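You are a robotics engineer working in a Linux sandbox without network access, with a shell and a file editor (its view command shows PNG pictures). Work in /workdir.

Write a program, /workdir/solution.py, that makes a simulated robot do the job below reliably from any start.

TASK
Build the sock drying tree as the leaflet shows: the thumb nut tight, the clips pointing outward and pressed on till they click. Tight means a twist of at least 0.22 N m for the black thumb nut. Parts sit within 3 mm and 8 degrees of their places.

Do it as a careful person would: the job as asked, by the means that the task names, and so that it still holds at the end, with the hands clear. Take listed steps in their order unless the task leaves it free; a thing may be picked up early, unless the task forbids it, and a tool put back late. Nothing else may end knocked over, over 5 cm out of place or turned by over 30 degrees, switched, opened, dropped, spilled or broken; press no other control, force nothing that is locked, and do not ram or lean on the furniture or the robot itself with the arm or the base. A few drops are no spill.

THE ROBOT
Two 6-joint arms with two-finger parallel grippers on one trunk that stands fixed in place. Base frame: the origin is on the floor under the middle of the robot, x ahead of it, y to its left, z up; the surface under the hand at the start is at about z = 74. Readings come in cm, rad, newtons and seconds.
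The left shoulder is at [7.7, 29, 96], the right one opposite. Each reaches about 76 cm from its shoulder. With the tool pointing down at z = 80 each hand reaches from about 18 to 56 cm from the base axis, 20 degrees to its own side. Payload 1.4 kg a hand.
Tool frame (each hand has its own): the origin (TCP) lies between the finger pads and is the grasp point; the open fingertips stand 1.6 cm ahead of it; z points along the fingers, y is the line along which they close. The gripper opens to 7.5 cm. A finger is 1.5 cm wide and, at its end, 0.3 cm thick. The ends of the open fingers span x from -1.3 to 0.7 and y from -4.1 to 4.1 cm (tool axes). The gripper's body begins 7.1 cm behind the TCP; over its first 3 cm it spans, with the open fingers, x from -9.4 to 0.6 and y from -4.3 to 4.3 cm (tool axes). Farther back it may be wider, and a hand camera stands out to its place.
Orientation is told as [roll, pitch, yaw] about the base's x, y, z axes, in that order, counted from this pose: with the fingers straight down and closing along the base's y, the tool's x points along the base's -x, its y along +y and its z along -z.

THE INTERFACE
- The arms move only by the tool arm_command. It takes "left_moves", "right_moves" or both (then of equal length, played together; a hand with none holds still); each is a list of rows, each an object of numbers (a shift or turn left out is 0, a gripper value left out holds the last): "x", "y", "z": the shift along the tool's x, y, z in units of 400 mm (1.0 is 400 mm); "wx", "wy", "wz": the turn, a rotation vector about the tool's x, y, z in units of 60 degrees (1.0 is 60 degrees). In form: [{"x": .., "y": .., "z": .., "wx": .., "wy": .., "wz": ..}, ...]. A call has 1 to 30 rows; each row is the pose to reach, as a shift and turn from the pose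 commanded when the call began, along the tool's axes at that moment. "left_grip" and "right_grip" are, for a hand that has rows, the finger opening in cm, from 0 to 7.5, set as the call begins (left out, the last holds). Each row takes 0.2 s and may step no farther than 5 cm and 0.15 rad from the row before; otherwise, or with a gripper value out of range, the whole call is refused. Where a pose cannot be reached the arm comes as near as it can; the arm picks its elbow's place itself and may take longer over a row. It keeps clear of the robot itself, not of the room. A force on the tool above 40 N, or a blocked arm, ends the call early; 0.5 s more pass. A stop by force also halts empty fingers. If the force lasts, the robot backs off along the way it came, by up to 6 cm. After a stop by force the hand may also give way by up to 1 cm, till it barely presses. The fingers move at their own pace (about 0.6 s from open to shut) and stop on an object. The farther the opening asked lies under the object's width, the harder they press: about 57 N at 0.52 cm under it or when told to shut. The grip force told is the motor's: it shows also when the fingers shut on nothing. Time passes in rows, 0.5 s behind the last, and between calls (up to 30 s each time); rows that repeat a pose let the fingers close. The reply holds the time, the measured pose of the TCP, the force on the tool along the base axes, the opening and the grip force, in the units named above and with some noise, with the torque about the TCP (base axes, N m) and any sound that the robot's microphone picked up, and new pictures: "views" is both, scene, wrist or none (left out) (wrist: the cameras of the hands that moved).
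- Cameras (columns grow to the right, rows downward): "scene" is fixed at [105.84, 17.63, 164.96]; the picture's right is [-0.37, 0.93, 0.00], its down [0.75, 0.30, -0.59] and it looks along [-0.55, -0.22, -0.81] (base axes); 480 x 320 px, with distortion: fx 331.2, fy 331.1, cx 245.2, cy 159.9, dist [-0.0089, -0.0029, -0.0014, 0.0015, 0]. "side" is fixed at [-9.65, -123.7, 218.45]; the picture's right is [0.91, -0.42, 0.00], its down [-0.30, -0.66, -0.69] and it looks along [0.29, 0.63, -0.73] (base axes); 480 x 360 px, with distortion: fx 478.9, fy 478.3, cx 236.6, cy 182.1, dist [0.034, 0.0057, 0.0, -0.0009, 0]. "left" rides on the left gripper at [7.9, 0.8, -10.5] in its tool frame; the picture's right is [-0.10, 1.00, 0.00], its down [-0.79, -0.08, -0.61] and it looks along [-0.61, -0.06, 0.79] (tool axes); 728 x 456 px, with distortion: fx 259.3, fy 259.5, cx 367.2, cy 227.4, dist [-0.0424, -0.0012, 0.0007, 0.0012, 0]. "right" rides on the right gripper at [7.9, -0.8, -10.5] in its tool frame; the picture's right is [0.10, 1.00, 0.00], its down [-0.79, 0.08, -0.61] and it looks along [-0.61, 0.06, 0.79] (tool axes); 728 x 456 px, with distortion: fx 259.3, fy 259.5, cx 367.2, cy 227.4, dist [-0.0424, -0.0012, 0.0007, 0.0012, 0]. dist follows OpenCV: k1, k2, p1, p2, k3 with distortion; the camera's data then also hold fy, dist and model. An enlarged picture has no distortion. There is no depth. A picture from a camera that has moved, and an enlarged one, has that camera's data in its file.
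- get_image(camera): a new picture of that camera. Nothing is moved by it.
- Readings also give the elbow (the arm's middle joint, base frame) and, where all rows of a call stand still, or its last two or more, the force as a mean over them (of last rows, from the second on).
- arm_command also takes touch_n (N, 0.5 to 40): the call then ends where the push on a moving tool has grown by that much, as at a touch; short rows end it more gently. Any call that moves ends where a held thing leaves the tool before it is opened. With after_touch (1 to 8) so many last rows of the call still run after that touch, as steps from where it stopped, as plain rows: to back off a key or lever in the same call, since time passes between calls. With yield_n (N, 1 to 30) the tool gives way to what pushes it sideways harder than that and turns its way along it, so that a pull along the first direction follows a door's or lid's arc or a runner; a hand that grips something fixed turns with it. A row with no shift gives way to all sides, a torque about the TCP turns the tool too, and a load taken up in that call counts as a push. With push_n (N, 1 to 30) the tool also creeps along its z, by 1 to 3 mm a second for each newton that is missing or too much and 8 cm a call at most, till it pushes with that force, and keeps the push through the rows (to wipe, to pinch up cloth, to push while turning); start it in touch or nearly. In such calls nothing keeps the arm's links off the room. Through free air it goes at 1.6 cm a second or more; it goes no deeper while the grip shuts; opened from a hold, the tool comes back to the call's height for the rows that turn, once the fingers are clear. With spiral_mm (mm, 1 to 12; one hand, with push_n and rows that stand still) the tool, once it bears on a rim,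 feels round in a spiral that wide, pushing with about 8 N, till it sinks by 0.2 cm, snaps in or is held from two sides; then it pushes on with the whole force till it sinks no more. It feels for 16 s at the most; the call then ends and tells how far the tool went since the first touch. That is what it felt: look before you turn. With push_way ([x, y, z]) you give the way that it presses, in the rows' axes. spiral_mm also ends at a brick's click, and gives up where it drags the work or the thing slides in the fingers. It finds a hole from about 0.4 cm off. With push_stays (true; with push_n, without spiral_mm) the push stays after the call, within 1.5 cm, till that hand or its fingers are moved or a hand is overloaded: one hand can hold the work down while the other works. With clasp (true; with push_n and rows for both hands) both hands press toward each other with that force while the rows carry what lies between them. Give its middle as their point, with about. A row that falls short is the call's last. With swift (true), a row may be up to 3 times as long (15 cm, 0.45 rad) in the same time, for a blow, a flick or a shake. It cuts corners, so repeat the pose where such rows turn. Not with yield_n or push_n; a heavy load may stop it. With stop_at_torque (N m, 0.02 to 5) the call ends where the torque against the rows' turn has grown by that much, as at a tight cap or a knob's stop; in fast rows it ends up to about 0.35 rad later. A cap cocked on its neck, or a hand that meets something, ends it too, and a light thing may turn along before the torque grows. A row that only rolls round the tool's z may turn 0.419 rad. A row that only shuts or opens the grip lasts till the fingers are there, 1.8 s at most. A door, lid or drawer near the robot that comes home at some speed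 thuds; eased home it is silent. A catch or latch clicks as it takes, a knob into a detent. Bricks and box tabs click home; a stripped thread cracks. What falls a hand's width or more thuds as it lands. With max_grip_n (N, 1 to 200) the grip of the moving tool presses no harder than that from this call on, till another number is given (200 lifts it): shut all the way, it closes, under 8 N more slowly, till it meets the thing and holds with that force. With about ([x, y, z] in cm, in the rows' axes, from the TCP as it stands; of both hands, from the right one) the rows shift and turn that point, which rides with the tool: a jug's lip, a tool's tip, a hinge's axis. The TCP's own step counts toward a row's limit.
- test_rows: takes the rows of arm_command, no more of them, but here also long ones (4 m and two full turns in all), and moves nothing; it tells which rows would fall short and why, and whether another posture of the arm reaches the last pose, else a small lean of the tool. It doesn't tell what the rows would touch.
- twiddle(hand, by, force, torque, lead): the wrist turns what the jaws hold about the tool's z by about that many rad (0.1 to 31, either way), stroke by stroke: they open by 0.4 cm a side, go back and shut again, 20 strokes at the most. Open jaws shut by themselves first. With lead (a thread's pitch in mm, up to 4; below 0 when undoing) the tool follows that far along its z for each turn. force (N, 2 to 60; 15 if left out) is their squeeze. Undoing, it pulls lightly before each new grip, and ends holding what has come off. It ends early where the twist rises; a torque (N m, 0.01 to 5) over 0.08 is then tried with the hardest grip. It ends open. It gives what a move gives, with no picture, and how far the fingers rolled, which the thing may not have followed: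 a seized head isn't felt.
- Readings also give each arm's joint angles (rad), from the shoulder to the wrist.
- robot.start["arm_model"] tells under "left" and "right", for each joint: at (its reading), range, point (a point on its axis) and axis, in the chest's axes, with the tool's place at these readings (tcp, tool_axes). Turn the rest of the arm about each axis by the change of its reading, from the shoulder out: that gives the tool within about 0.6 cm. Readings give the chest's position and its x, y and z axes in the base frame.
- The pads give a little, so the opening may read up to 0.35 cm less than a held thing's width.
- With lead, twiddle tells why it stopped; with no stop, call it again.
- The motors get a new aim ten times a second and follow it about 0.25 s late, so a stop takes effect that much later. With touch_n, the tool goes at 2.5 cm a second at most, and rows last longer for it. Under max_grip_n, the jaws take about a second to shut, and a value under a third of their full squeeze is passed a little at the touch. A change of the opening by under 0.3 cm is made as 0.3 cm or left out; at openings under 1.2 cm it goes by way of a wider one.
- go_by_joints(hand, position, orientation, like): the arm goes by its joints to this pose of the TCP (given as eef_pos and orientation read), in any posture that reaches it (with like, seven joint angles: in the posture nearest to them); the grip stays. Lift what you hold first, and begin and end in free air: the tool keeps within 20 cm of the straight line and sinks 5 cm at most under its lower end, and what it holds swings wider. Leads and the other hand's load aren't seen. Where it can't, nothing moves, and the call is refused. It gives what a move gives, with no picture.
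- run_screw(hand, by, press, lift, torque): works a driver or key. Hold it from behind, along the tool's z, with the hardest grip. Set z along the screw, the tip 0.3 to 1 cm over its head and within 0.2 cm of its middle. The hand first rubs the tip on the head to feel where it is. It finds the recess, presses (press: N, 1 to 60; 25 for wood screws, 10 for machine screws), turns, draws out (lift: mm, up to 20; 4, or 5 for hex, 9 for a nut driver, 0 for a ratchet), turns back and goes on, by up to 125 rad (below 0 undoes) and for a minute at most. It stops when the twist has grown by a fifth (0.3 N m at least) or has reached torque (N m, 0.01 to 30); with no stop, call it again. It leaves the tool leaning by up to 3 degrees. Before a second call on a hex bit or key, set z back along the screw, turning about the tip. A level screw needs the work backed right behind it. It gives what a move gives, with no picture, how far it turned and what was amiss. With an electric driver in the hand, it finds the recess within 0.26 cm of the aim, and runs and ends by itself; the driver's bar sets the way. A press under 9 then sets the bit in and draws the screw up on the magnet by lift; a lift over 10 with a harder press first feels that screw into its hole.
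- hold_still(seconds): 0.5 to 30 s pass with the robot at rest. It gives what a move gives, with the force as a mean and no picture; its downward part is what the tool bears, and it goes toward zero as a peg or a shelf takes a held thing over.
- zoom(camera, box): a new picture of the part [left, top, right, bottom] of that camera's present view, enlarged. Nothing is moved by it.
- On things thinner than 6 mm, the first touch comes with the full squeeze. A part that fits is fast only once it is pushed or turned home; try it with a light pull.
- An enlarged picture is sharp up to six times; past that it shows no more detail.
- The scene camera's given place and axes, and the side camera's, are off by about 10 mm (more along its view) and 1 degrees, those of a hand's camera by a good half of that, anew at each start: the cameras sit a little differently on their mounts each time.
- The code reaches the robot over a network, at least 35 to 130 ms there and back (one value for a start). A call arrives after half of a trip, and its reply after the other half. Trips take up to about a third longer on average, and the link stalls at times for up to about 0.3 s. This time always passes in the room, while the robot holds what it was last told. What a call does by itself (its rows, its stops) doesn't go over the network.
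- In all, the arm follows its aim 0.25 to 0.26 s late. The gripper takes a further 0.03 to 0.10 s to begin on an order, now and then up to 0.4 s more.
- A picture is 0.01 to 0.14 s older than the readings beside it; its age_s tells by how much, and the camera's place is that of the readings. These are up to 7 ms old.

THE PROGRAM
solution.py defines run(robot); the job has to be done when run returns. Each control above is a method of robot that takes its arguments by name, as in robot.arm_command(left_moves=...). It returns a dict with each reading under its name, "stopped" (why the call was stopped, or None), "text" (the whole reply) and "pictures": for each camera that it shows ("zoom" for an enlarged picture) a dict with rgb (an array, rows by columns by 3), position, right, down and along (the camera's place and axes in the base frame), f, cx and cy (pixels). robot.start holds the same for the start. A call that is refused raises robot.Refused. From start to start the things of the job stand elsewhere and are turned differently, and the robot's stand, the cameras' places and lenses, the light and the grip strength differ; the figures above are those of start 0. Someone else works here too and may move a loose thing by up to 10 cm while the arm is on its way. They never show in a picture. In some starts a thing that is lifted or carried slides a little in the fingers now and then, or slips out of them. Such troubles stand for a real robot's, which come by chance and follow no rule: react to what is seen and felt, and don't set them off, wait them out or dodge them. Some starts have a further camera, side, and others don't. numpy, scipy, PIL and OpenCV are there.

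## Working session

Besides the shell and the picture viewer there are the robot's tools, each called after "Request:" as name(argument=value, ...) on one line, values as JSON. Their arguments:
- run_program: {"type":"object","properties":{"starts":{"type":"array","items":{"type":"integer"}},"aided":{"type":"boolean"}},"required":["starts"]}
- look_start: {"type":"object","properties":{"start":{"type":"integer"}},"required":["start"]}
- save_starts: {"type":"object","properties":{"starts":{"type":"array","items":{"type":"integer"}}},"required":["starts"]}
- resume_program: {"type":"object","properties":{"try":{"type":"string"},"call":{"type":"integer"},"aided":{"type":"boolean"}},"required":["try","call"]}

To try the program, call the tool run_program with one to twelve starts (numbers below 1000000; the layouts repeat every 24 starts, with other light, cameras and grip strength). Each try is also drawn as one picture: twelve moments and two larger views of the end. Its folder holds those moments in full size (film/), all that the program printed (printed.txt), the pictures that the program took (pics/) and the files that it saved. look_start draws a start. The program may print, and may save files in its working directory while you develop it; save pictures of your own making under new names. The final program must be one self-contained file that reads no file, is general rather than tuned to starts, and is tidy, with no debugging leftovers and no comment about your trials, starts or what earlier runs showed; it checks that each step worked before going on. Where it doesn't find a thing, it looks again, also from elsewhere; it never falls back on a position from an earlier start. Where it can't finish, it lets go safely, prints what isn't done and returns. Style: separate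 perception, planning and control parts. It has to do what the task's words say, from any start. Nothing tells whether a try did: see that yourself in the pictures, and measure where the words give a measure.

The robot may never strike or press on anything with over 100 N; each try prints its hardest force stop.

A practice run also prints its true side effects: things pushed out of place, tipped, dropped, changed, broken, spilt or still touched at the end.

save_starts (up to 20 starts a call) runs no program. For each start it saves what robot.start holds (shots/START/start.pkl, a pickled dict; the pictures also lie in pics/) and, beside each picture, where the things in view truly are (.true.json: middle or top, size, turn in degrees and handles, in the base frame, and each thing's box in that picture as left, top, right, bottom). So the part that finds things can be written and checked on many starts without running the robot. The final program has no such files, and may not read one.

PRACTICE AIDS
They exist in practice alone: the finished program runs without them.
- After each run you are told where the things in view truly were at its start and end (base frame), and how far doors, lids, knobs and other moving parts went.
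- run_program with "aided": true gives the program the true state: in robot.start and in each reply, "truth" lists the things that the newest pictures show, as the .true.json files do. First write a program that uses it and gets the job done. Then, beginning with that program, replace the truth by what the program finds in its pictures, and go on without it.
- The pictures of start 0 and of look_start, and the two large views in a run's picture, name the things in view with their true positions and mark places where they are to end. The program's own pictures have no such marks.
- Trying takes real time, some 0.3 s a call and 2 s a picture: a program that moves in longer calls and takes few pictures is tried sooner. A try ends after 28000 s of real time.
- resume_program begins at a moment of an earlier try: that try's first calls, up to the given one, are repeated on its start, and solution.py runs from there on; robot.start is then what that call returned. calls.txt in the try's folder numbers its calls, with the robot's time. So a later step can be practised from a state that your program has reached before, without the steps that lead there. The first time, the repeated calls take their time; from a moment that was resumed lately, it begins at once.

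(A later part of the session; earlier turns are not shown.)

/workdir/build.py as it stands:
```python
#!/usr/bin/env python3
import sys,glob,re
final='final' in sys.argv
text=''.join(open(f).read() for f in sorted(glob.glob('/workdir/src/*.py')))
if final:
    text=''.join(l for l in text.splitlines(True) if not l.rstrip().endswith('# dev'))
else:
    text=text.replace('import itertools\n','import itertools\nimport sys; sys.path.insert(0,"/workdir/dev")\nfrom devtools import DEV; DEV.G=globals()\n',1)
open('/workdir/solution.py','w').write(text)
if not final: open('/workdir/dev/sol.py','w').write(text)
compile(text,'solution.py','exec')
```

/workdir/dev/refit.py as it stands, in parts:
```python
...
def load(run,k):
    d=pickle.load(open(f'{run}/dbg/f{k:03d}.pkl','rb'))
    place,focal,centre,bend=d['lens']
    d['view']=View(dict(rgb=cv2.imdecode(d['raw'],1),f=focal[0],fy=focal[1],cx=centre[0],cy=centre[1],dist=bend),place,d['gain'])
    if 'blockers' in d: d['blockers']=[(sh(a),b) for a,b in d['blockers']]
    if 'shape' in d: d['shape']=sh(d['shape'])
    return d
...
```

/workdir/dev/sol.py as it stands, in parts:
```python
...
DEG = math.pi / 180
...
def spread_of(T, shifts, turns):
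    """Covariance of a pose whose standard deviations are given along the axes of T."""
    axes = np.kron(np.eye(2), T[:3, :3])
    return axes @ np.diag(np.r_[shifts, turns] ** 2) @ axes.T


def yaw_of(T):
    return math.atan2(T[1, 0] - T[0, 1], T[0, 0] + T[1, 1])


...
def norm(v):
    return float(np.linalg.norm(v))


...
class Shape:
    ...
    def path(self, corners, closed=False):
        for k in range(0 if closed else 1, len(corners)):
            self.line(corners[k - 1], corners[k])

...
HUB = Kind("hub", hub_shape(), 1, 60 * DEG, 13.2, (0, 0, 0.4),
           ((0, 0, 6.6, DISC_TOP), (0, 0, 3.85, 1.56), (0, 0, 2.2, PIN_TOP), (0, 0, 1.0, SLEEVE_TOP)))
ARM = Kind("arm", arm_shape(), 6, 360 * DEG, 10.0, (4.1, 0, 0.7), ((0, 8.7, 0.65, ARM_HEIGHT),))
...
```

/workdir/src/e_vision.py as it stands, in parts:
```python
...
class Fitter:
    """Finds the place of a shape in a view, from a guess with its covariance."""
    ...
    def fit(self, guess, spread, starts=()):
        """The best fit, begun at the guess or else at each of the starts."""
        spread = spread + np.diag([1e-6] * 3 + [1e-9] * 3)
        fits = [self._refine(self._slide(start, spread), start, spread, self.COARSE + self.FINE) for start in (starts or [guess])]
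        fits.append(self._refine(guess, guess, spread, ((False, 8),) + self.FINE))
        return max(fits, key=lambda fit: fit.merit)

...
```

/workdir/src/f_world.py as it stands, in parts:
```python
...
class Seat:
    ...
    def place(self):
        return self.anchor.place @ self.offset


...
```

```bash
cd /workdir && cat src/j_job.py
```

```text
# ======================================================================================
# The job
# ======================================================================================

class Job:
    PARKED = (35, 22, 100, 0, 10)                                                   # bearing, radius, height, yaw, pitch
    SURVEY = ((-25, 20, 98, 30, 0), (-25, 34, 98, 60, 10), (-22, 42, 105, 5, 28), (20, 34, 98, -60, 10),
              (0, 34, 98, 30, 10), (0, 34, 98, 60, 10), (20, 41, 102, 30, 20))
    SITE = np.array([35.6, 3.0, TABLE])                                             # where the hands reach all of the tree
    NUDGED = ((0.7, 0.7, 0), np.array([0, 0, 8]) * DEG)
    PLAY = ((0.06, 0.06, 0.04), np.array([0.4, 0.4, 2.5]) * DEG)
    STAND_LIFT, STAND_PULL = 13.0, 5.0
    NUT_TORQUE = 0.32
    MOST_TROUBLES = 25

    def __init__(self, robot):
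        start = robot.start
        self.world = World({name: inverse(Hand.read_tool(start, name)) @ camera_pose(start["pictures"][name]) for name in SIDES})
        self.hands = [Hand(robot, self.world, name) for name in SIDES]
        self.eyes, self.planner = Eyes(robot, self.world), Planner(self.world, self.hands)
        self.active = None              # the hand that is not parked
        self.hexagon_known = False

    # ---- getting about

    @staticmethod
    def station(hand, bearing, radius, height, yaw, pitch):
        """A pose given from the hand's shoulder, with angles in degrees that count outward."""
        position = shoulder(hand.side) * (1, 1, 0) + radius * heading(hand.side * bearing * DEG) + height * UP
        return tool_pose(position, hand.side * (bearing + yaw) * DEG, pitch * DEG)

    def travel(self, hand, tool, opening=None):
        if self.active not in (None, hand):
            self.park(self.active)
        self.active = hand
        if opening is not None and opening > hand.opening:
            hand.opening = opening
        way = self.planner.route(hand, hand.readings_for(tool))
        if way is None and opening is not None and hand.width < opening - 0.5:
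            hand.opening = hand.width
            self.travel(hand, tool)
            hand.grip(opening)
        elif way is None:
            raise Trouble(f"the {hand.name} hand found no free way")
        else:
            hand.travel(way, opening)

    def park(self, hand):
        self.active = hand
        self.travel(hand, self.station(hand, *self.PARKED))
        if not hand.aim_known:
            hand.reset_aim()
        self.active = None

    # ---- looking

    def survey(self):
        shots = []
        for hand in self.hands:
            self.park(hand)
        for hand in self.hands:
            for k, station in enumerate(self.SURVEY):
                self.travel(hand, self.station(hand, *station), OPEN)
                picture = self.eyes.wide_picture(hand)
                shots.append((hand, hand.q, picture))
                self.eyes.gains[hand.name] = colour_gain([shot[2] for shot in shots if shot[0] is hand])
                if k == 0:
                    self.eyes.sight_fingers(hand)
                    hand.grip(2.5)
                    self.eyes.sight_fingers(hand)
                    hand.grip(OPEN)
                self.eyes.glance(hand, picture, again=3)
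        self.eyes.map_table(shots)
        DEV.world(self)  # dev

    def search(self, kind):
        """The loose parts of a kind; if none is known, looks over the table till one shows."""
        for hand, station in itertools.product(self.hands, self.SURVEY):
            if self.world.loose(kind):
                break
            self.travel(hand, self.station(hand, *station), OPEN)
            self.eyes.glance(hand)
        if not self.world.loose(kind):
            raise Trouble(f"no {kind.name} is to be seen")
        return self.world.loose(kind)

    def measure_hexagon(self):
        """Turns the stand's frame so that it has the flats of the hexagon where the hub has those of its bore."""
        stand, yaws, scores = self.world.mounted(STAND)[0], np.arange(60) * DEG, 0
        for hand, tool in self.planner.lookouts(apply(stand.place, (POST_TOP + 2) * UP), [self.active or self.hands[0]])[:3]:
            self.travel(hand, tool, OPEN)
            if self.eyes.sight(hand, stand, moved=self.NUDGED):
                scores = scores + self.eyes.hex_scores(hand, stand, yaws)
        if np.ptp(scores) == 0:
            raise Trouble("the stand's hexagon did not show")
        DEV.log("hexagon", np.argmax(scores), np.round(scores[::3], 1))  # dev
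        stand.place = stand.place @ upright((0, 0, 0), yaws[np.argmax(scores)] - yaw_of(stand.place))
        self.hexagon_known = True

    # ---- handling

    def grasp(self, pick):
        """Shuts the hand on a loose thing, after a fresh look at it and at what lies round it."""
        hand, thing, grasp, kind = pick.hand, pick.thing, pick.grasp, pick.thing.kind
        DEV.log("grasp", kind.name, hand.name, thing.middle, "cost", pick.cost, "pitch", 180 - tilt_of(grasp.tool) / DEG, "skew", grasp.skew / DEG)  # dev
        self.travel(hand, shifted(thing.place @ grasp.tool, grasp.rise * UP), grasp.opening)
        self.eyes.glance(hand)
        if thing not in self.world.things or not self.eyes.sight(hand, thing, moved=self.NUDGED):
            if thing in self.world.things:
                self.world.things.remove(thing)
            raise Trouble(f"the {kind.name} is not where it was seen")
        goal = thing.place @ grasp.tool
        if not self.planner.still_free(pick):
            raise Trouble(f"the way to the {kind.name} is no longer free")
        if apart(hand.tool[:3, 3], goal[:3, 3]) > 0.3:
            hand.glide(shifted(goal, grasp.rise * UP))
        hand.glide(shifted(goal, 0.8 * UP))
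        hand.settle(goal, (0, 0, PAD), 0.12, 2)
        miss = apply(inverse(goal), hand.tool[:3, 3]) * (1, 0, 1)
        hand.grip(0)
        DEV.log("gripped", hand.width, "of", grasp.width)  # dev
        if not -0.4 < hand.width - grasp.width < 0.3 or hand.width < 0.4 * grasp.width - 0.02:
            hand.grip(grasp.opening)
            self.world.doubt(thing, *self.NUDGED)
            raise Trouble(f"the fingers did not close well on the {kind.name}")
        self.world.things.remove(thing)
        place = shifted(inverse(grasp.closed), -miss)
        hand.held = Held(kind, grasp.width, place, place)

    def take(self, pick):
        self.grasp(pick)
        pick.hand.glide(shifted(pick.hand.tool, pick.grasp.rise * UP), pace=0.8)
        self.check_load(pick.hand)

    def check_load(self, hand):
        if not self.eyes.sight_held(hand):
            raise Trouble(f"the {hand.held.kind.name} doesn't show in the {hand.name} hand")

    def let_go(self, hand, opening, rise, seat=None):
        """Opens the fingers, draws them up, and returns the thing that they held."""
        thing = self.world.add(hand.held.kind, seat.place if seat else hand.load, (0.15, 0.15, 0.1), np.array([1, 1, 3]) * DEG, seat)
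        hand.held = None
        hand.grip(opening)
        hand.glide(shifted(hand.tool, rise * UP))
        return thing

    def put_down(self, hand):
        """Lays the held part on the table, where it can be taken for mounting."""
        held, kind = hand.held, hand.held.kind
        grasp, ghost = Grasp.of(held), Thing(kind, hand.load, None)
        for _ in range(3):
            place = self.planner.resting_place(ghost, [Pick(hand, ghost, grasp, 0)], self.planner.mountings(kind))[1]
            if place is None:
                break
            DEV.log("put down", kind.name, apply(place, kind.middle), yaw_of(place) / DEG)  # dev
            self.travel(hand, shifted(place @ inverse(held.place), grasp.rise * UP))
            self.eyes.glance(hand)
            self.check_load(hand)
            if distances(apply(place, kind.probes), self.planner.obstacles(hand)).min() > 1.5:
                hand.glide(shifted(place @ inverse(held.place), 0.8 * UP))
                hand.ease(place @ inverse(held.place), rows=16, force=-1.0 * UP)
                return self.look_after(hand, self.let_go(hand, grasp.opening, grasp.rise))
        raise Trouble(f"there is no room to lay the {kind.name} down")

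    def look_after(self, hand, thing):
        """Measures a thing that has just been left on the table."""
        self.world.things.remove(thing)
        thing = self.world.add(thing.kind, upright((*thing.place[:2, 3], TABLE), yaw_of(thing.place)), (0.3, 0.3, 0.01), np.array([0.05, 0.05, 4]) * DEG)
        self.eyes.sight(hand, thing, moved=self.NUDGED)

    # ---- the stand

    def set_up_stand(self):
        """One step towards having the stand at its site: clears a part out of its way, or slides it there."""
        stand, planner = self.search(STAND)[0], self.planner
        if planner.site is None:
            planner.site = upright(self.SITE * (1, math.copysign(1, self.search(NUT)[0].middle[1]), 1))
        if apart(stand.middle, planner.site[:3, 3]) < 1.2:
            planner.site, stand.mounted = None, True
            return
        hindering = [thing for thing in self.world.loose() if thing is not stand and planner.in_the_way(thing)]
        picks = [pick for thing in hindering if (pick := planner.staging(thing, planner.mountings(thing.kind)))]
        if picks:
            pick = min(picks, key=lambda each: each.cost)
            self.take(pick)
            self.put_down(pick.hand)
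        else:
            self.slide_stand(stand)

    def slide_stand(self, stand):
        """The stand is too heavy to lift, so the hand takes most of its weight and slides it."""
        pick, goal = self.planner.drag(stand)
        if pick is None:
            raise Trouble("neither hand can slide the stand")
        hand = pick.hand
        self.grasp(pick)
        start, end = hand.tool, goal @ pick.grasp.tool
        hand.glide(start, force=self.STAND_LIFT / 2 * UP)
        for attempt in range(4):
            way = (goal[:3, 3] - hand.load[:3, 3]) * (1, 1, 0)
            DEV.log("slide", hand.load[:3, 3], "tilt", tilt_of(hand.load) / DEG, "way", way, hand.force)  # dev
            if norm(way) < 0.5:
                break
            end = shifted(end, way * (attempt > 0))
            hand.glide(end, pace=0.6, start=start, force=self.STAND_LIFT * UP + self.STAND_PULL * way / norm(way))
            start = end
        level = upright((*hand.load[:2, 3], TABLE), yaw_of(hand.load)) @ pick.grasp.tool
        hand.glide(level, start=level, force=self.STAND_LIFT / 2 * UP)
        hand.glide(level, start=level, learn=0)
        self.look_after(hand, self.let_go(hand, OPEN, pick.grasp.rise))

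    # ---- mounting

    def advance(self, kind):
        """Mounts a part of this kind, or else lays one where it can be taken for that."""
        if kind is HUB and not self.hexagon_known:
            self.measure_hexagon()
        things, mountings = self.search(kind), self.planner.mountings(kind)
        pick = self.planner.direct(things, mountings)
        if pick:
            self.take(pick)
            return self.mount(pick.hand)
        picks = [pick for thing in things if (pick := self.planner.staging(thing, mountings))]
        if not picks:
            raise Trouble(f"no hand can bring the {kind.name} to its place")
        pick = min(picks, key=lambda each: each.cost)
        self.take(pick)
        self.put_down(pick.hand)

    @staticmethod
    def over(hand, seat, height):
        """The tool pose that holds the part so high over its seat."""
        return shifted(seat.place, height * seat.place[:3, 2]) @ inverse(hand.held.place)

    @staticmethod
    def offset(hand, seat):
        """Where the foot of the held part's bore is, seen from its seat."""
        return apply(inverse(seat.place), hand.load[:3, 3])

    def align_sight(self, hand, seat, gate):
        """Measures the held part and what it is to go on, round the place where they meet."""
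        focus = apply(seat.place, [(x, y, z) for x in (-2, 2) for y in (-2, 2) for z in (max(gate - 5, 0), gate)])
        seen = self.eyes.sight(hand, seat.anchor, focus=None if seat.anchor.kind is STAND else focus)
        self.check_load(hand)
        DEV.log("offset", self.offset(hand, seat), "gate", gate, between(seat.place, hand.load)[3:] / DEG, seen)  # dev

    def mount(self, hand):
        kind, world, planner = hand.held.kind, self.world, self.planner
        seat, strain = planner.best_seat(hand, world.free_seats(kind), Grasp.of(hand.held), planner.tree_obstacles(hand, kind))
        if seat is None:
            raise Trouble(f"the {kind.name} can't be mounted as it is held")
        DEV.log("mount", kind.name, hand.name, seat.place[:3, 3], yaw_of(seat.place) / DEG, "strain", strain)  # dev
        self.travel(hand, planner.viewpoint(hand, self.eyes, self.over(hand, seat, seat.gates[0] + 2), seat.anchor))
        if seat.anchor.kind is not STAND:
            world.doubt(seat.anchor, *self.PLAY)
        if not self.eyes.sight(hand, seat.anchor, moved=self.NUDGED):
            raise Trouble(f"the {seat.anchor.kind.name} is not where it was seen")
        self.check_load(hand)
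        self.travel(hand, self.over(hand, seat, seat.gates[0] + 1.2))
        {NUT: self.screw_on, CLIP: self.press_on}.get(kind, self.slide_on)(hand, seat)

    def line_up(self, hand, seat, gate, aside=0.0):
        """Brings the bore just over what it has to find, and returns the tool pose that it aimed for."""
        hand.glide(self.over(hand, seat, gate + 0.8), pace=0.4)
        hand.settle(shifted(self.over(hand, seat, gate + 0.5), aside), hand.held.place[:3, 3], 0.1, 2)
        self.align_sight(hand, seat, gate)
        return shifted(self.over(hand, seat, gate + 0.5), aside)

    def pass_gate(self, hand, seat, gate):
        aside = np.zeros(3)
        for attempt in range(8):
            start = self.line_up(hand, seat, gate, aside)
            hand.ease(shifted(start, -1.4 * UP), start, learn=0)
            self.align_sight(hand, seat, gate)
            excess = self.offset(hand, seat)[2] - gate
            if excess < -0.45:
                return
            ray = hand.load[:3, 3] - self.eyes.lens(hand).eye
            aside = ray * (1, 1, 0) * np.clip(excess, -0.25, 0.25) / ray[2] + 0.1 * (attempt > 1) * heading(2.4 * attempt)
            DEV.log("stuck", excess, aside)  # dev
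        raise Trouble(f"the {hand.held.kind.name} doesn't go on")

    def slide_on(self, hand, seat):
        kind = hand.held.kind
        for gate in seat.gates:
            self.pass_gate(hand, seat, gate)
        if self.offset(hand, seat)[2] > 1.5:
            hand.glide(self.over(hand, seat, 0.8), pace=0.3, learn=0)
        for force in (1.5, 3.0, 5.0):
            hand.ease(self.over(hand, seat, 0), force=-force * UP)
            self.align_sight(hand, seat, 0)
            if self.offset(hand, seat)[2] < 0.25:
                return self.confirm(hand, self.let_go(hand, hand.held.width + self.planner.RELEASE, 3.5, seat))
        raise Trouble(f"the {kind.name} doesn't go all the way down")

    def screw_on(self, hand, seat):
        gate = seat.gates[0]
        start = self.line_up(hand, seat, gate)
        hand.ease(shifted(start, -1.2 * UP), start, learn=0)
        self.align_sight(hand, seat, gate)
        for _ in range(8):
            reply = hand.twiddle(25, force=20, torque=self.NUT_TORQUE, lead=1.0)
            DEV.log("twiddled", reply["text"], self.offset(hand, seat))  # dev
            if reply["stopped"]:
                break
        self.confirm(hand, self.let_go(hand, 5.0, 3.5, seat))
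        hand.reset_aim()

    def press_on(self, hand, seat):
        gate = seat.gates[0]
        start = self.line_up(hand, seat, gate)
        hand.ease(shifted(start, -1.2 * UP), start, learn=0)
        self.align_sight(hand, seat, gate)
        for force in (4, 8, 12, 16, 20, 24, 28, 32):
            hand.glide(self.over(hand, seat, 0), start=self.over(hand, seat, 0), force=-force * UP)
            self.align_sight(hand, seat, 0)
            if "click" in hand.report:
                break
        hand.glide(self.over(hand, seat, 0), start=self.over(hand, seat, 0), force=-2.0 * UP)
        self.confirm(hand, self.let_go(hand, hand.held.width + self.planner.RELEASE, 3.5, seat))

    def confirm(self, hand, thing):
        """Checks that a part that has just been let go of is on its seat."""
        seen = self.eyes.sight(hand, thing.seat.anchor), self.eyes.sight(hand, thing, moved=((0.3, 0.3, 0.3), np.array([5, 5, 8]) * DEG))
        miss = between(thing.seat.place, thing.place)
        DEV.log("confirm", thing.kind.name, seen, miss[:3] * 10, miss[3:] / DEG)  # dev

    # ---- the whole

    def recover(self):
        """Gets the working hand clear and empty."""
        hand = self.active
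        if hand is None:
            return
        if hand.held and hand.width < 0.4 * hand.held.width:
            hand.held = None
        hand.glide(self.planner.way_out(hand), learn=0)
        if not hand.aim_known:
            hand.reset_aim()
        if hand.held:
            self.put_down(hand)

    def next_step(self):
        if self.world.table is None:
            return self.survey
        if not self.world.mounted(STAND):
            return self.set_up_stand
        return next((partial(self.advance, kind) for kind in MOUNTS if len(self.world.mounted(kind)) < kind.count), None)

    def build(self):
        troubles = 0
        while (step := self.next_step()) and troubles < self.MOST_TROUBLES:
            DEV.checkpoint(self)  # dev
            try:
                step()
            except Trouble as trouble:
                print(f"Trying again: {trouble}.")
                DEV.trouble(self, trouble)  # dev
                troubles += 1
                self.recover()
        for hand in self.hands:
            self.park(hand)
        DEV.world(self)  # dev


def run(robot):
    robot = DEV.begin(robot)  # dev
    job = Job(robot)
    DEV.restore(job)  # dev
    with DEV.guard():  # dev
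        job.build()  # dev
    return  # dev
    job.build()
```

```bash
cd /workdir && ls runs | tail -8; ls runs/017_start0 runs/017_start0/dbg | head -40; tail -50 runs/017_start0/dbg/log.txt | cut -c1-220; tail -5 runs/017_start0/calls.txt | cut -c1-200; cat dev/refit.py; cat dev/fake.py
```

```text
012_start6
013_start0
013_start6
014_start0
015_start0
016_start0
017_start0
017_start6
runs/017_start0:
calls.txt
dbg
film
film.png
pics
printed.txt
solution.py

runs/017_start0/dbg:
ck0000.pkl
ck0098.pkl
ck0115.pkl
ck0135.pkl
ck0153.pkl
ck0169.pkl
ck0187.pkl
ck0206.pkl
ck0220.pkl
ck0239.pkl
ck0297.pkl
ck0345.pkl
f001.pkl
f002.pkl
f003.jpg
f003.pkl
f004.pkl
f005.pkl
f006.pkl
f007.pkl
f008.pkl
f009.pkl
f010.pkl
f011.pkl
f012.jpg
f012.pkl
f013.pkl
f014.pkl
f015.pkl
f016.pkl
 325 fit 178 stand OK seen 11.4 out 1.00 det 1.00 col 1.00 at [35.8  -3.05 74.23] yaw 25.0 tilt 0.1 d [-0.6   0.86  2.16] [-0.03 -0.03  0.02]
 326 fit 179 held hub OK seen 109.8 out 0.96 det 0.96 col 0.97 at [35.95 -3.3  92.34] yaw -35.0 tilt 0.3 d [ 0.91 -0.97  0.13] [-0.26 -0.28  0.44]
 326 ## offset [ 0.14 -0.11  6.32] gate 6.2 [0.14 0.14 0.01] True
 327 ease l [35.52 -2.75 95.15] miss [-0.9  2.9 -1.5  1.2 -0.5  0.4] F [-0.1 -0.1 -1. ] w 1.87
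 328 fit 180 stand OK seen 11.6 out 1.00 det 1.00 col 1.00 at [35.83 -3.04 74.09] yaw 25.0 tilt 0.2 d [-0.31  0.79  0.75] [0.04 0.01 0.02]
 329 fit 181 held hub OK seen 110.1 out 0.95 det 0.96 col 0.97 at [35.86 -3.17 91.21] yaw -35.1 tilt 0.4 d [ 0.91 -0.99  0.12] [-0.27 -0.28  0.51]
 329 ## offset [-0.01 -0.06  5.19] gate 6.2 [ 0.14  0.15 -0.14] True
 330 move l [35.51 -2.8  94.69] miss [ -1.9   6.6 -10.    7.7  -0.6  -1.5] F [ 1.1 -0.4 -1.1] w 1.87
 331 ease l [35.59 -2.85 94.23] miss [-2.4  5.9 -2.2 -3.3  1.   2.7] F [ 0.9 -1.  -0.2] w 1.87
 331 settle [-0.1   1.16  1.62] [-0.1   0.03  0.27]
 332 ease l [35.53 -2.66 94.34] miss [-0.1 -0.6  3.   0.3  0.8  0.1] F [ 0.9 -0.1 -0.4] w 1.87
 332 settle [ 0.58 -0.85  0.45] [-0.16 -0.08 -0.  ]
 333 fit 182 stand OK seen 12.6 out 0.94 det 0.94 col 1.00 at [35.81 -3.08 74.05] yaw 25.0 tilt 0.2 d [-0.53  0.27  0.3 ] [0.   0.05 0.01]
 334 fit 183 held hub OK seen 110.7 out 0.95 det 0.95 col 0.97 at [35.89 -3.03 90.41] yaw -34.9 tilt 0.4 d [ 0.92 -0.99  0.1 ] [-0.27 -0.27  0.67]
 334 ## offset [-0.06  0.06  4.39] gate 4.0 [0.27 0.07 0.09] True
 335 ease l [35.6  -2.75 93.27] miss [ 1.2 -2.2 -5.8  3.2 -2.6 -1.2] F [-0.3 -0.5 -0.2] w 1.87
 336 fit 184 stand OK seen 13.4 out 0.93 det 0.93 col 1.00 at [35.83 -3.03 74.03] yaw 25.0 tilt 0.2 d [-0.26  0.66  0.11] [0.05 0.04 0.03]
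 337 fit 185 held hub OK seen 110.7 out 0.97 det 0.96 col 0.97 at [35.97 -3.15 89.34] yaw -34.9 tilt 0.2 d [ 0.92 -0.99  0.09] [-0.28 -0.27  0.74]
 337 ## offset [0.08 0.01 3.33] gate 4.0 [-0.25 -0.1   0.06] True
 338 move l [35.59 -2.72 91.03] miss [ 2.  -5.6 -2.5  1.5 -4.9 -1.3] F [ 0.  -0.8  0.1] w 1.87
 339 ease l [35.59 -2.74 89.95] miss [ 1.8  0.  -1.6 -0.1 -5.3  0.4] F [0.3 0.  1.2] w 1.87
 340 fit 186 stand OK seen 20.8 out 0.93 det 0.82 col 0.98 at [35.82 -3.05 74.05] yaw 25.0 tilt 0.2 d [-0.35  0.41  0.3 ] [ 0.05  0.03 -0.  ]
 341 fit 187 held hub OK seen 109.2 out 0.96 det 0.94 col 0.96 at [35.95 -3.15 86.01] yaw -35.0 tilt 0.3 d [ 0.91 -0.99 -0.02] [-0.28 -0.24  0.83]
 341 ## offset [ 0.08  0.   -0.02] gate 0 [-0.17  0.13 -0.  ] True
 343 move l [35.71 -2.81 93.92] miss [ 1.2 -6.5 -2.  -3.7 -1.2  2. ] F [-0.8  0.9 -1.6] w 2.86
 344 fit 188 stand OK seen 16.4 out 0.91 det 0.89 col 0.96 at [35.8  -3.05 74.12] yaw 25.0 tilt 0.2 d [-0.62  0.44  0.97] [ 0.04  0.03 -0.01]
 345 fit 189 hub OK seen 128.7 out 0.95 det 0.94 col 1.00 at [35.95 -3.14 85.98] yaw -35.0 tilt 0.2 d [ 0.65 -0.32 -0.43] [-0.26 -0.25  0.02]
 345 ## confirm hub (np.True_, np.True_) [ 0.65 -0.31 -0.41] [-0.26 -0.25  0.02]
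 345 ## checkpoint 345 sim 548 real 497
 345 ## thing arm [30.51 14.43 74.  ] yaw -52.8 tilt 0.0 3 
 345 ## thing arm [52.2  19.62 74.  ] yaw -105.0 tilt 0.0 3 
 345 ## thing arm [66.8  38.74 74.  ] yaw -9.8 tilt 0.0 3 
 345 ## thing arm [62.92 16.63 74.  ] yaw 99.1 tilt 0.0 3 
 345 ## thing arm [42.31 21.2  74.  ] yaw 20.1 tilt 0.0 1 
 345 ## thing arm [ 30.34 -26.83  74.  ] yaw 20.3 tilt 0.0 1 
 345 ## thing clamp collar [58.98 30.88 74.  ] yaw 0.0 tilt 0.0 7 
 345 ## thing clip [ 49.96 -23.63  73.99] yaw 11.2 tilt 0.0 3 
 345 ## thing clip [ 63.18 -42.53  74.01] yaw -8.1 tilt 0.0 3 
 345 ## thing clip [ 36.14 -32.94  74.  ] yaw -19.4 tilt 0.0 1 
 345 ## thing clip [ 51.2  -39.04  74.  ] yaw -19.9 tilt 0.0 1 
 345 ## thing clip [ 60.12 -20.83  74.  ] yaw 0.4 tilt 0.0 1 
 345 ## thing clip [53.98 39.61 74.  ] yaw 20.1 tilt 0.0 1 
 345 ## thing drip collar [35.88 -3.09 75.95] yaw 88.8 tilt 0.5 1 mounted
 345 ## thing hub [35.95 -3.13 85.98] yaw -35.0 tilt 0.2 1 mounted
 345 ## thing stand [35.85 -3.09 74.02] yaw 25.0 tilt 0.2 24 mounted
 345 ## thing thumb nut [ 52.95 -30.49  74.01] yaw 0.3 tilt 0.1 6 
 345 ## cal left [ 1.11 -0.74  0.16  1.25  0.1   0.22  0.    0.05  0.05  0.22  0.34  0.  ] mount [ 0.35 -0.4   0.29  0.07 -0.1  -0.07] bias [-0.94 -5.7  -9.72  3.16  0.64  0.63]
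 345 ## cal right [ 1.7  -0.54 -0.29 -1.65 -0.62 -1.57  0.    0.03  0.08  0.56  0.59  0.  ] mount [-0.09 -0.39  0.18  0.67  0.1   0.59] bias [ 0.57 -1.65 -3.71  2.67 -0.64  0.21]
 345 ## leaflet (array([ 69.5, -14. ,  74. ]), 6)
 345 ## time real 497 cpu 38 sim 548
341 544.8 s zoom
342 545.8 s arm_command
343 548.0 s arm_command
344 548.1 s zoom
345 548.4 s zoom
import sys,pickle,json,glob; sys.path.insert(0,'/workdir/dev')
from sol import *
K={k.name:k for k in KINDS}
def sh(k): return K[k].shape if k in K else hand_shape(round(k,2))
def load(run,k):
    d=pickle.load(open(f'{run}/dbg/f{k:03d}.pkl','rb'))
    place,focal,centre,bend=d['lens']
    d['view']=View(dict(rgb=cv2.imdecode(d['raw'],1),f=focal[0],fy=focal[1],cx=centre[0],cy=centre[1],dist=bend),place,d['gain'])
    if 'blockers' in d: d['blockers']=[(sh(a),b) for a,b in d['blockers']]
    if 'shape' in d: d['shape']=sh(d['shape'])
    return d
if __name__=='__main__':
    from mont import mont
    run=glob.glob('/workdir/runs/'+sys.argv[1]+'*')[0]; ims=[]
    for k in map(int,sys.argv[4:]):
        d=load(run,k)
        ims.append(DEV.draw(d['view'],d['shape'],d['place'],d['blockers'],f"{k} {d['name']}") if 'shape' in d else cv2.imread(f'{run}/dbg/f{k:03d}.jpg'))
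    mont(ims,int(sys.argv[2]),int(sys.argv[3]))
#!/usr/bin/env python3
# ideal robot, for the planner only. usage: fake.py layout|checkpoint.pkl ...
import sys,json,pickle,glob,time,io; sys.path.insert(0,'/workdir/dev')
from sol import *
import sol
NAMES={'drying tree stand':STAND,'drip collar':DRIP,'yellow hub':HUB,'green arm':ARM,'blue clamp collar':CLAMP,'orange sock clip':CLIP}
def layout(job,s,rng):
    T={}
    for f in glob.glob(f'/workdir/shots/{s}/pics/*.true.json'):
        for t in json.load(open(f))['things']: T[tuple(t['centre'])]=t
    w=job.world
    for c,t in T.items():
        k=NAMES[t['name']]; w.add(k,upright((*c[:2],TABLE),t['yaw']*DEG)@pose((-{ARM:4.3,CLIP:2.2}.get(k,0),0,0)),(0,0,0),(0,0,0))
    tm=TableMap.__new__(TableMap); tm.leaflet=None; top=np.zeros(tm.SIZE,np.uint8); top[10:-1,14:276]=1
    tm.inland=cv2.distanceTransform(top,cv2.DIST_L2,5)*.5; w.table=tm
    pts=np.vstack([apply(t.place,t.kind.probes) for t in w.things]); st=w.loose(STAND)[0].middle
    y=st[1]+rng.uniform(-8,8); yaw=rng.uniform(-25,25)*DEG
    for x in np.arange(60,85):
        tm.leaflet=upright((x,y,TABLE),yaw)
        if distances(pts,leaflet_blocks(tm.leaflet)).min()>3: break
    while True:
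        p=np.array([rng.uniform(25,62),rng.uniform(-50,5),TABLE])
        if distances(p[None]+.5*UP,job.planner.obstacles(job.hands[0])).min()>5: break
    w.add(NUT,upright(p),(0,0,0),(0,0,0))
def fake(arg,verbose):
    rng=np.random.default_rng(abs(hash(arg))%1000 if not arg.isdigit() else int(arg))
    class R:
        start=pickle.load(open(f'/workdir/shots/{int(arg)%24 if arg.isdigit() else 0}/start.pkl','rb')); Refused=KeyError
    job=Job(R); DEV.cfg={}; DEV.checkpoint=lambda j:None; DEV.world=lambda j:None; DEV.troubles=0; ev=[]
    DEV.note=lambda *a: (ev.append(a), print(*a) if verbose and a[1] not in('offset','gripped','confirm','twiddled','slide') else 0) if a[0]=='##' else None
    if arg.isdigit(): layout(job,int(arg)%24,rng)
    else: DEV.restore(job,pickle.load(open(arg,'rb')))
    def follow(s,postures,opening=None,**k):
        P=np.array(postures)
        if ((P<JOINT_LOW-.02)|(P>JOINT_HIGH+.02)).any(): DEV.log('LIMIT',P[-1])
        s.q=postures[-1]
        if opening is not None: s.opening=s.width=opening
    def grip(s,o): s.opening=o; s.width=o or s.next_width
    Hand.follow=follow; Hand.grip=grip; Hand.reset_aim=lambda s:None; Hand.twiddle=lambda s,*a,**k:dict(text='',stopped='tight')
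    for h in job.hands: h.report='click'; h.q=h.readings_for(job.station(h,*job.PARKED))
    g=job.grasp
    def grasp(pick): pick.hand.next_width=pick.grasp.width; g(pick)
    job.grasp=grasp
    for n in 'sight sight_held sight_fingers glance'.split(): setattr(job.eyes,n,lambda *a,**k:True)
    job.eyes.hex_scores=lambda *a,y=rng.integers(60): (np.arange(60)==y)*1.
    exec(open('/workdir/dev/fake_extra.py').read(),globals(),locals())
    job.MOST_TROUBLES=4; t=time.process_time(); out=io.StringIO()
    import contextlib
    try:
        with contextlib.redirect_stdout(sys.stdout if verbose else out): job.build()
    except Trouble as e: ev.append(('##','TROUBLE','fatal '+str(e)))
    print(arg,'mounted',sum(t.mounted for t in job.world.things),'picks',sum(e[1]=='grasp' for e in ev),'staged',[e[2][:4] for e in ev if e[1]=='put down'],'maxcost %.1f'%max([e[6] for e in ev if e[1]=='grasp']+[0]),'cpu %.0f'%(time.process_time()-t),sorted({str(e[1:]) for e in ev if e[1] in('TROUBLE','LIMIT')})[:3],flush=True)
if __name__=='__main__':
    for a in sys.argv[1:]:
        if a!='-v': fake(a,'-v' in sys.argv)
```

```bash
cd /workdir && cp runs/017_start0/dbg/ck0345.pkl dev/resume.pkl && cat > dev/cfg.py <<'E'
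RESUME='/workdir/dev/resume.pkl'
STOP=5
TROUBLES=2
E
./build.py && cat dev/ed.py
```

```text
import os; os.chdir('/workdir')
def sub(p,a,b,n=1):
    s=open(p).read(); assert a in s,(p,a); open(p,'w').write(s.replace(a,b) if n==0 else s.replace(a,b,n))
def cut(p,a,b,new):
    s=open(p).read(); i=s.index(a); j=s.index(b,i+1) if b else len(s); open(p,'w').write(s[:i]+new+s[j:])
```

Request:
resume_program(try="017_start0", call=345)

```text
start 0: the program ran to its end; ended at 668 s after 58 calls; force stops 0; side effects: none; picture: runs/018_start0/film.png
truly, at the start (base frame, cm): drying tree stand middle [45.0, -7.0, 83.1], turned -90.0 degrees; drip collar middle [51.2, -53.8, 75.5], turned -176.0 degrees; yellow hub middle [39.9, 33.2, 76.1], turned -117.0 degrees; green arm middle [30.8, -4.1, 74.7], turned 66.0 degrees; green arm middle [41.1, 4.9, 74.7], turned 12.0 degrees; green arm middle [52.6, 18.7, 74.7], turned -106.0 degrees; green arm middle [67.5, 37.4, 74.7], turned -11.0 degrees; green arm middle [30.8, 13.9, 74.7], turned -54.0 degrees; green arm middle [63.2, 15.4, 74.7], turned 98.0 degrees; blue clamp collar middle [59.6, 29.8, 75.2], turned 164.0 degrees; orange sock clip middle [34.7, -23.9, 74.6], turned -8.0 degrees; orange sock clip middle [54.8, 8.5, 74.6], turned 67.0 degrees; orange sock clip middle [49.5, -24.5, 74.6], turned 10.0 degrees; orange sock clip middle [56.0, -18.6, 74.6], turned -17.0 degrees; orange sock clip middle [62.3, -43.8, 74.6], turned -9.0 degrees; orange sock clip middle [63.1, -15.4, 74.6], turned 75.0 degrees
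truly, at the end (base frame, cm): drying tree stand middle [35.9, -3.7, 83.1], turned -96.0 degrees; drip collar middle [35.9, -3.7, 77.3], turned -81.0 degrees; yellow hub middle [35.9, -3.7, 88.1], turned -159.0 degrees; green arm middle [41.6, -1.3, 87.2], turned 24.0 degrees; green arm middle [42.7, 20.4, 74.7], turned 19.0 degrees; green arm middle [52.6, 18.7, 74.7], turned -106.0 degrees; green arm middle [67.5, 37.4, 74.7], turned -11.0 degrees; green arm middle [40.6, -7.5, 87.2], turned -39.0 degrees; green arm middle [63.2, 15.4, 74.7], turned 98.0 degrees; blue clamp collar middle [59.6, 29.8, 75.2], turned 164.0 degrees; orange sock clip middle [35.3, -33.6, 74.6], turned -21.0 degrees; orange sock clip middle [54.6, 38.2, 74.6], turned 19.0 degrees; orange sock clip middle [49.5, -24.5, 74.6], turned 10.0 degrees; orange sock clip middle [50.2, -40.0, 74.6], turned -21.0 degrees; orange sock clip middle [62.3, -43.8, 74.6], turned -9.0 degrees; orange sock clip middle [59.6, -22.0, 74.6], turned -1.0 degrees
```

```bash
cd /workdir && cut -c1-220 runs/018_start0/dbg/log.txt | grep -v '## thing'
```

```text
 345 ## checkpoint 345 sim 0 real 397
 345 ## grasp arm right [ 30.16 -26.9   74.7 ] cost 0.545 pitch 10.0 skew 0.0
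 346 move l [ 23.91  42.7  100.43] miss [ 2.7 -8.7 -7.3  1.8  3.3  5.9] F [ 0.4 -0.1  0.9] w 2.86
 347 move r [ 29.54 -27.15  79.54] miss [-0.4 -0.5  1.2  1.9 -0.8 -3.3] F [ 1.4 -0.1 -0.5] w 2.99
 348 glance 190 ['arm', 'clip', 'clip']
 349 fit 191 arm OK seen 41.9 out 0.97 det 0.97 col 0.94 at [ 26.26 -28.32  73.99] yaw 20.4 tilt 0.1 d [-0.48 -0.03 -0.12] [-0.05  0.07  0.14]
 350 move r [ 29.6  -27.03  76.92] miss [ 1.8 -0.5 -4.   7.4  0.9  0.5] F [-0.7  0.3  1.8] w 2.99
 351 ease r [ 29.72 -27.09  76.15] miss [-1.  -3.1 -1.7  1.   0.4 -1.7] F [0.1 0.  0.1] w 2.99
 351 settle [-1.37  0.07 -0.94] [-0.03  0.25 -0.05]
 352 ease r [ 29.61 -27.14  76.04] miss [-2.  -1.1  2.4 -3.2 -0.3  0.1] F [0.  0.  0.2] w 2.99
 352 settle [-0.18  0.52  0.08] [0.   0.14 0.12]
 353 ## gripped 1.09 of 1.16
 354 move r [ 29.72 -27.07  79.51] miss [ 1.8  3.4 -2.6 -2.6 -1.3 -0.1] F [ 0.5  1.2 -0.7] w 1.09
 355 fit 192 held arm OK seen 23.2 out 0.96 det 0.96 col 1.00 at [ 26.42 -28.3   77.43] yaw 20.3 tilt 0.5 d [-0.27 -0.03 -0.37] [-0.19 -0.19 -0.14]
 355 ## mount arm right [37.67 -2.33 86.58] 25.02 strain 0.127
 356 move r [36.4   1.55 93.02] miss [  2.6 -12.9  -1.5   5.8  -2.8  -0.4] F [-0.4  0.2  0.8] w 1.09
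 357 fit 193 hub OK seen 111.3 out 1.00 det 0.97 col 0.98 at [35.83 -2.97 86.02] yaw -35.1 tilt 0.3 d [-1.17  1.62  0.4 ] [ 0.43  0.18 -0.1 ]
 358 fit 194 held arm OK seen 23.3 out 0.97 det 0.96 col 0.92 at [33.25 -0.07 90.94] yaw 25.2 tilt 0.5 d [-0.63 -0.47  0.16] [-0.19  0.01 -0.03]
 359 move r [40.8  -0.72 91.21] miss [  0.4 -10.9  15.9 -11.8   1.3   1.1] F [-1.3 -2.3 -1. ] w 1.09
 360 move r [40.92 -0.79 90.74] miss [-0.6  0.8 -2.1  1.4 -2.   2.3] F [-1.3 -0.6 -0.2] w 1.09
 361 ease r [40.73 -0.75 90.23] miss [1.  3.2 2.4 1.6 2.4 2.2] F [-0.7 -0.4 -0.6] w 1.09
 361 settle [ 1.56 -0.17  1.67] [ 0.1  -0.39  0.04]
 362 ease r [40.88 -0.74 90.19] miss [ 0.5  2.1  5.8 -7.  -1.4  3.4] F [1.7 1.7 0.5] w 1.09
 362 settle [-0.09 -0.45  2.35] [0.04 0.02 0.18]
 363 fit 195 hub OK seen 65.4 out 1.00 det 0.99 col 1.00 at [35.9  -3.02 86.07] yaw -35.1 tilt 0.2 d [-0.    0.59  0.7 ] [ 0.15 -0.04 -0.03]
 364 fit 196 held arm OK seen 17.6 out 1.00 det 0.98 col 0.91 at [37.65 -2.3  88.16] yaw 24.8 tilt 0.4 d [-0.72 -0.64  0.41] [-0.42  0.05  0.05]
 364 ## offset [ 0.01 -0.04  1.54] gate 1.29 [-0.51  0.09 -0.03] True
 365 ease r [40.92 -0.79 89.3 ] miss [-0.8 -1.7 -7.2  8.6 -1.5 -0.8] F [-0.4 -0.8 -0.7] w 1.09
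 366 fit 197 hub OK seen 65.1 out 1.00 det 0.94 col 1.00 at [35.94 -3.07 86.02] yaw -35.2 tilt 0.2 d [ 0.41 -0.01  0.06] [ 0.04 -0.01 -0.07]
 367 fit 198 held arm OK seen 13.1 out 1.00 det 0.96 col 0.97 at [37.66 -2.32 87.27] yaw 24.9 tilt 0.1 d [-0.66 -0.64  0.29] [-0.48 -0.03  0.07]
 367 ## offset [ 0.   -0.05  0.66] gate 1.29 [-0.17 -0.14  0.09] True
 368 ease r [40.84 -0.94 88.64] miss [ -1.5   6.6 -11.   17.   -1.9  -2.9] F [-1.8 -2.2  1.2] w 1.09
 369 fit 199 hub OK seen 52.5 out 1.00 det 0.83 col 1.00 at [35.86 -3.07 85.98] yaw -35.2 tilt 0.2 d [-0.5  -0.02 -0.31] [-0.04  0.12 -0.01]
 370 fit 200 held arm OK seen 10.6 out 1.00 det 1.00 col 0.98 at [37.63 -2.42 86.71] yaw 24.8 tilt 0.8 d [-0.25 -0.35  0.17] [-0.77 -0.02 -0.  ]
 370 ## offset [-0.06 -0.14  0.1 ] gate 0 [-0.81  0.27 -0.01] True
 372 move r [40.88 -0.92 92.36] miss [-1.   4.4 -8.   5.   0.5 -1. ] F [ 0.5 -0.5 -0.7] w 2.0
 373 fit 201 hub OK seen 99.3 out 1.00 det 0.79 col 0.99 at [35.9  -3.06 86.04] yaw -35.2 tilt 0.2 d [0.01 0.05 0.33] [ 0.06 -0.   -0.05]
 374 fit 202 arm OK seen 30.7 out 0.96 det 0.96 col 0.99 at [37.66 -2.37 86.64] yaw 24.7 tilt 0.1 d [ 0.32 -1.01  0.22] [-0.08 -0.03 -0.13]
 374 ## confirm arm (np.True_, np.True_) [ 0.32 -1.01  0.22] [-0.08 -0.03 -0.12]
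 374 ## checkpoint 374 sim 611 real 461
 374 ## grasp arm left [30.38 14.59 74.7 ] cost 1.131 pitch 15.0 skew 0.0
 375 move r [ 23.94 -42.61 100.2 ] miss [-2.1 -5.3 -2.8  4.8  1.  -5.4] F [0.2 0.  0.1] w 2.0
 376 move l [30.2  15.07 79.76] miss [ 4.6 -3.  -6.   2.5 -3.6 -0.5] F [0.  0.4 1.4] w 2.86
 377 glance 203 ['arm', 'arm', 'arm', 'arm']
 378 fit 204 arm OK seen 41.4 out 1.00 det 0.99 col 1.00 at [27.83 17.65 74.02] yaw -52.9 tilt 0.3 d [-0.8  -2.06  0.21] [-0.28  0.13 -0.08]
 379 move l [30.   14.96 79.75] miss [-2.6 -4.1 -3.8  2.8 -0.1 -5.9] F [ 1.6 -1.2  0.5] w 2.86
 380 move l [30.04 15.08 77.01] miss [ 1.1 -4.2 -1.4  1.7  1.3  2.5] F [-0.5 -0.1  0.5] w 2.86
 381 ease l [30.05 14.98 76.19] miss [-0.9 -1.9 -4.4  2.7 -2.3  1.7] F [0.  0.5 0. ] w 2.86
 381 settle [-1.03  1.53 -1.19] [0.22 0.1  0.18]
 382 ease l [29.9  15.2  76.01] miss [ 2.   0.4  3.7 -4.5 -0.1 -2.9] F [-0.1  0.3 -0.5] w 2.86
 382 settle [ 0.45 -0.68  0.67] [ 0.05 -0.04 -0.27]
 383 ## gripped 1.09 of 1.16
 384 move l [29.91 15.12 79.52] miss [-3.1  4.9 -7.5  6.2  1.9 -1.7] F [ 0.7 -0.8 -1. ] w 1.09
 385 fit 205 held arm OK seen 22.0 out 0.99 det 0.99 col 1.00 at [27.95 17.74 77.58] yaw -52.6 tilt 0.1 d [ 0.78 -0.35  0.58] [-0.12 -0.13 -0.03]
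 385 ## mount arm left [37.45 -4.14 86.61] -35.157 strain 0.066
 386 move l [40.02 -1.17 92.62] miss [ 0.3 -4.7 -3.   2.1 -1.8  0.5] F [0.9 0.  0.9] w 1.09
 387 fit 206 hub OK seen 112.5 out 0.93 det 0.94 col 0.99 at [35.74 -3.2  86.02] yaw -37.7 tilt 0.1 d [-1.47 -1.55  0.06] [-0.21 -0.15 -2.59]
 388 fit 207 held arm OK seen 22.0 out 0.98 det 0.97 col 1.00 at [37.41  0.82 90.69] yaw -35.1 tilt 0.2 d [ 0.57 -0.52  0.92] [-0.01 -0.17  0.14]
 389 move l [39.88 -6.26 91.26] miss [ 1.5 -4.  -2.2  3.1 -1.9  2.4] F [-2.5  2.6 -1.8] w 1.09
 390 move l [39.88 -6.21 90.37] miss [ 0.2 -0.6 10.4 -7.5  0.7 -0.5] F [ 1.1 -1.1 -0.6] w 1.09
 391 ease l [39.88 -6.22 90.3 ] miss [-0.7  1.9 -3.3  4.   2.2  0.6] F [ 0.   0.1 -0.4] w 1.09
 391 settle [ 0.24 -0.41  0.05] [-0.21 -0.02  0.04]
 392 fit 208 hub OK seen 60.6 out 1.00 det 1.00 col 0.97 at [35.85 -3.11 86.07] yaw -37.7 tilt 0.1 d [ 0.23 -0.11  0.6 ] [-0.09  0.   -0.01]
 393 fit 209 held arm OK seen 14.5 out 0.99 det 0.97 col 0.96 at [37.27 -4.17 88.34] yaw -37.8 tilt 0.4 d [ 0.43 -0.41  1.13] [ 0.02 -0.1   0.11]
 393 ## offset [-0.11  0.03  1.72] gate 1.29 [ 0.37  0.03 -0.11] True
 394 ease l [39.86 -6.21 88.8 ] miss [-0.5  1.2  2.1  1.2  0.4  2.3] F [-1.   1.4 -0.3] w 1.09
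 395 fit 210 hub OK seen 58.8 out 1.00 det 0.97 col 0.94 at [35.86 -3.1  86.05] yaw -37.8 tilt 0.1 d [ 0.23 -0.05  0.28] [-0.06 -0.02 -0.08]
 396 fit 211 held arm OK seen 8.9 out 1.00 det 0.97 col 0.96 at [37.28 -4.18 86.79] yaw -38.0 tilt 0.3 d [ 0.8  -0.39  0.28] [-0.32 -0.48 -0.06]
 396 ## offset [-0.09  0.03  0.16] gate 1.29 [-0.02 -0.23 -0.31] True
 397 ease l [39.8  -6.26 88.56] miss [-1.9 -2.8  5.8 -1.7  0.6  2.7] F [ 1.2 -1.2  2.9] w 1.09
 398 fit 212 hub OK seen 46.8 out 1.00 det 0.88 col 1.00 at [35.79 -3.08 85.98] yaw -37.8 tilt 0.1 d [-0.42  0.23 -0.43] [ 0.09  0.1  -0.04]
 399 fit 213 held arm OK seen 8.6 out 1.00 det 0.96 col 0.96 at [37.26 -4.2  86.62] yaw -38.0 tilt 0.2 d [ 0.77 -0.35  0.33] [-0.24 -0.43 -0.07]
 399 ## offset [-0.09  0.   -0.  ] gate 0 [ 0.12 -0.1  -0.28] True
 401 move l [39.72 -6.26 92.13] miss [ -0.  -11.6  20.6 -12.2   1.   -1.8] F [-0.7  1.1 -0.5] w 2.0
 402 fit 214 hub OK seen 94.2 out 0.90 det 0.92 col 0.99 at [35.78 -3.16 86.04] yaw -37.9 tilt 0.1 d [-0.54 -0.67  0.15] [-0.11  0.13 -0.12]
 403 fit 215 arm OK seen 23.4 out 0.99 det 0.99 col 0.94 at [37.16 -4.16 86.72] yaw -37.9 tilt 0.3 d [-1.65  1.09  1.  ] [ 0.26  0.15 -0.05]
 403 ## confirm arm (np.True_, np.True_) [-1.64  1.08  0.98] [ 0.26  0.15 -0.05]
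 403 ## checkpoint 403 sim 668 real 523
 403 ## cal left [ 1.16 -0.81  0.28  1.22  0.12  0.25  0.    0.05  0.04  0.2   0.44  0.  ] mount [ 0.36 -0.4   0.28  0.06 -0.11 -0.09] bias [-2.32  2.64 -4.51  1.16  0.61  0.77]
 403 ## cal right [ 1.72 -0.55 -0.32 -1.64 -0.62 -1.6   0.    0.03  0.08  0.56  0.57  0.  ] mount [-0.09 -0.39  0.18  0.67  0.09  0.6 ] bias [ 0.79  2.13 -6.59  3.76 -0.43 -0.64]
 403 ## leaflet (array([ 69.5, -14. ,  74. ]), 6)
 403 ## time real 523 cpu 5 sim 668
```

View /workdir/runs/018_start0/film.png

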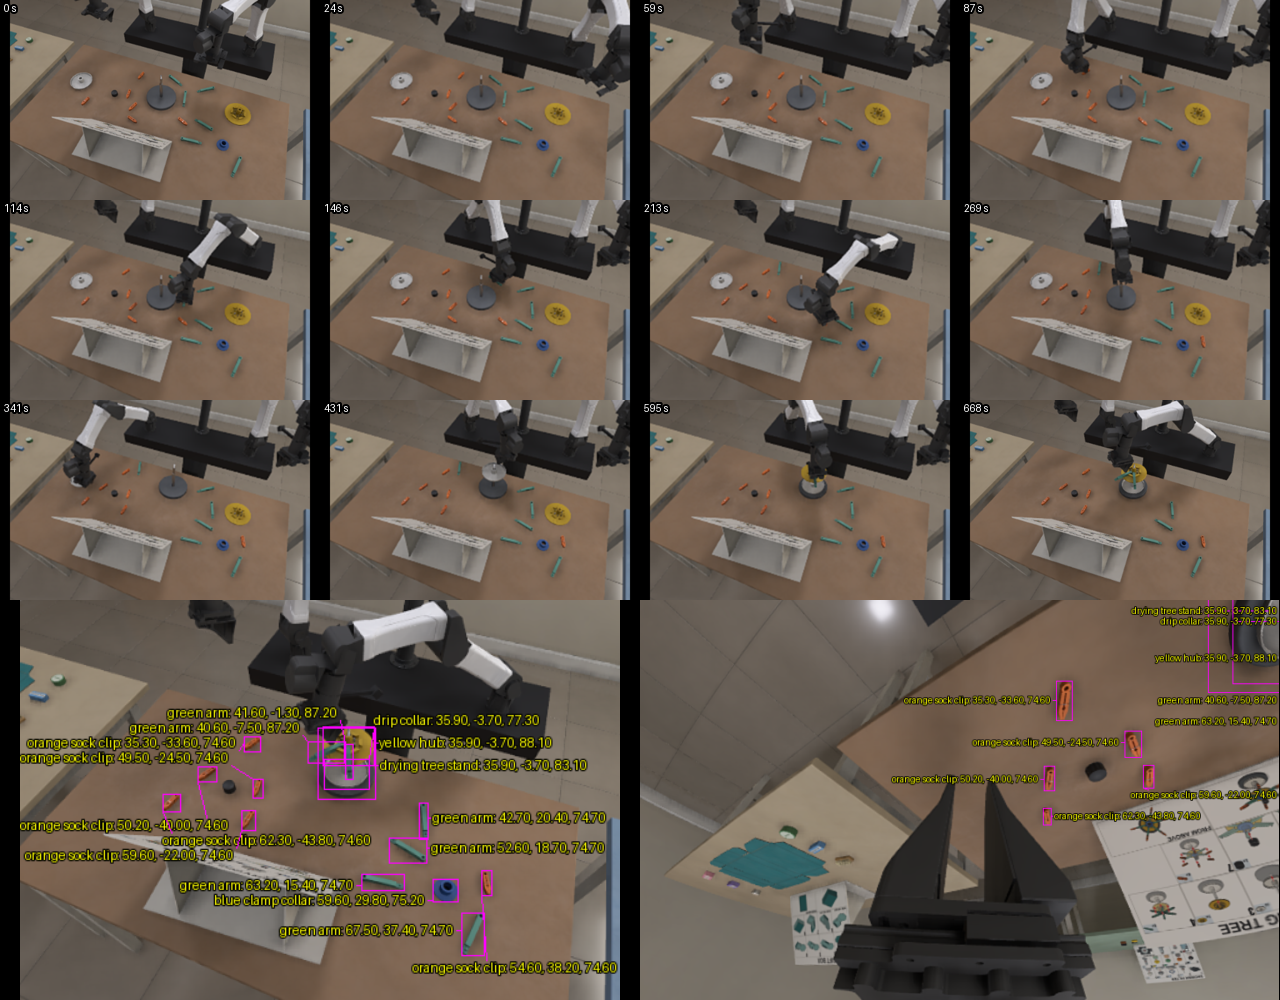

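```bash
cd /workdir && cat runs/018_start0/printed.txt | tail -5; cat > /tmp/t.py <<'E'
import sys; sys.path.insert(0,'/workdir/dev')
from refit import *
run='/workdir/runs/018_start0'
a=load(run,202)['place']
for k in (201,206,208,214):
    d=load(run,k); v=d['view']
    bl=[b for b in d['blockers'] if not(b[0] is ARM.shape and norm(b[1][:3,3]-a[:3,3])<1)]
    f=Fitter(v,ARM.shape,bl+[(HUB.shape,d['place'])]).fit(a,spread_of(np.eye(4),(.1,.1,.05),np.array([1,1,3])*DEG))
    print(k,f.seen,f.outline,f.place[:3,3],yaw_of(f.place)/DEG,yaw_of(d['place'])/DEG)
E
python3 /tmp/t.py; python3 dev/refit.py 018_start0 3 600 193 201 202 206 214 215
```

```text
201 15.719999999999999 0.9838709677419355 [37.64 -2.38 86.64] 25.067102584640708 -35.22223280181303
206 29.4 0.9928571428571429 [37.5  -2.52 86.64] 24.71563312530116 -37.7434331153716
208 11.76 1.0 [37.61 -2.43 86.68] 25.384871072399054 -37.66840905088375
214 33.12 0.9781021897810219 [37.53 -2.5  86.64] 24.80302119607362 -37.868214523128415
```

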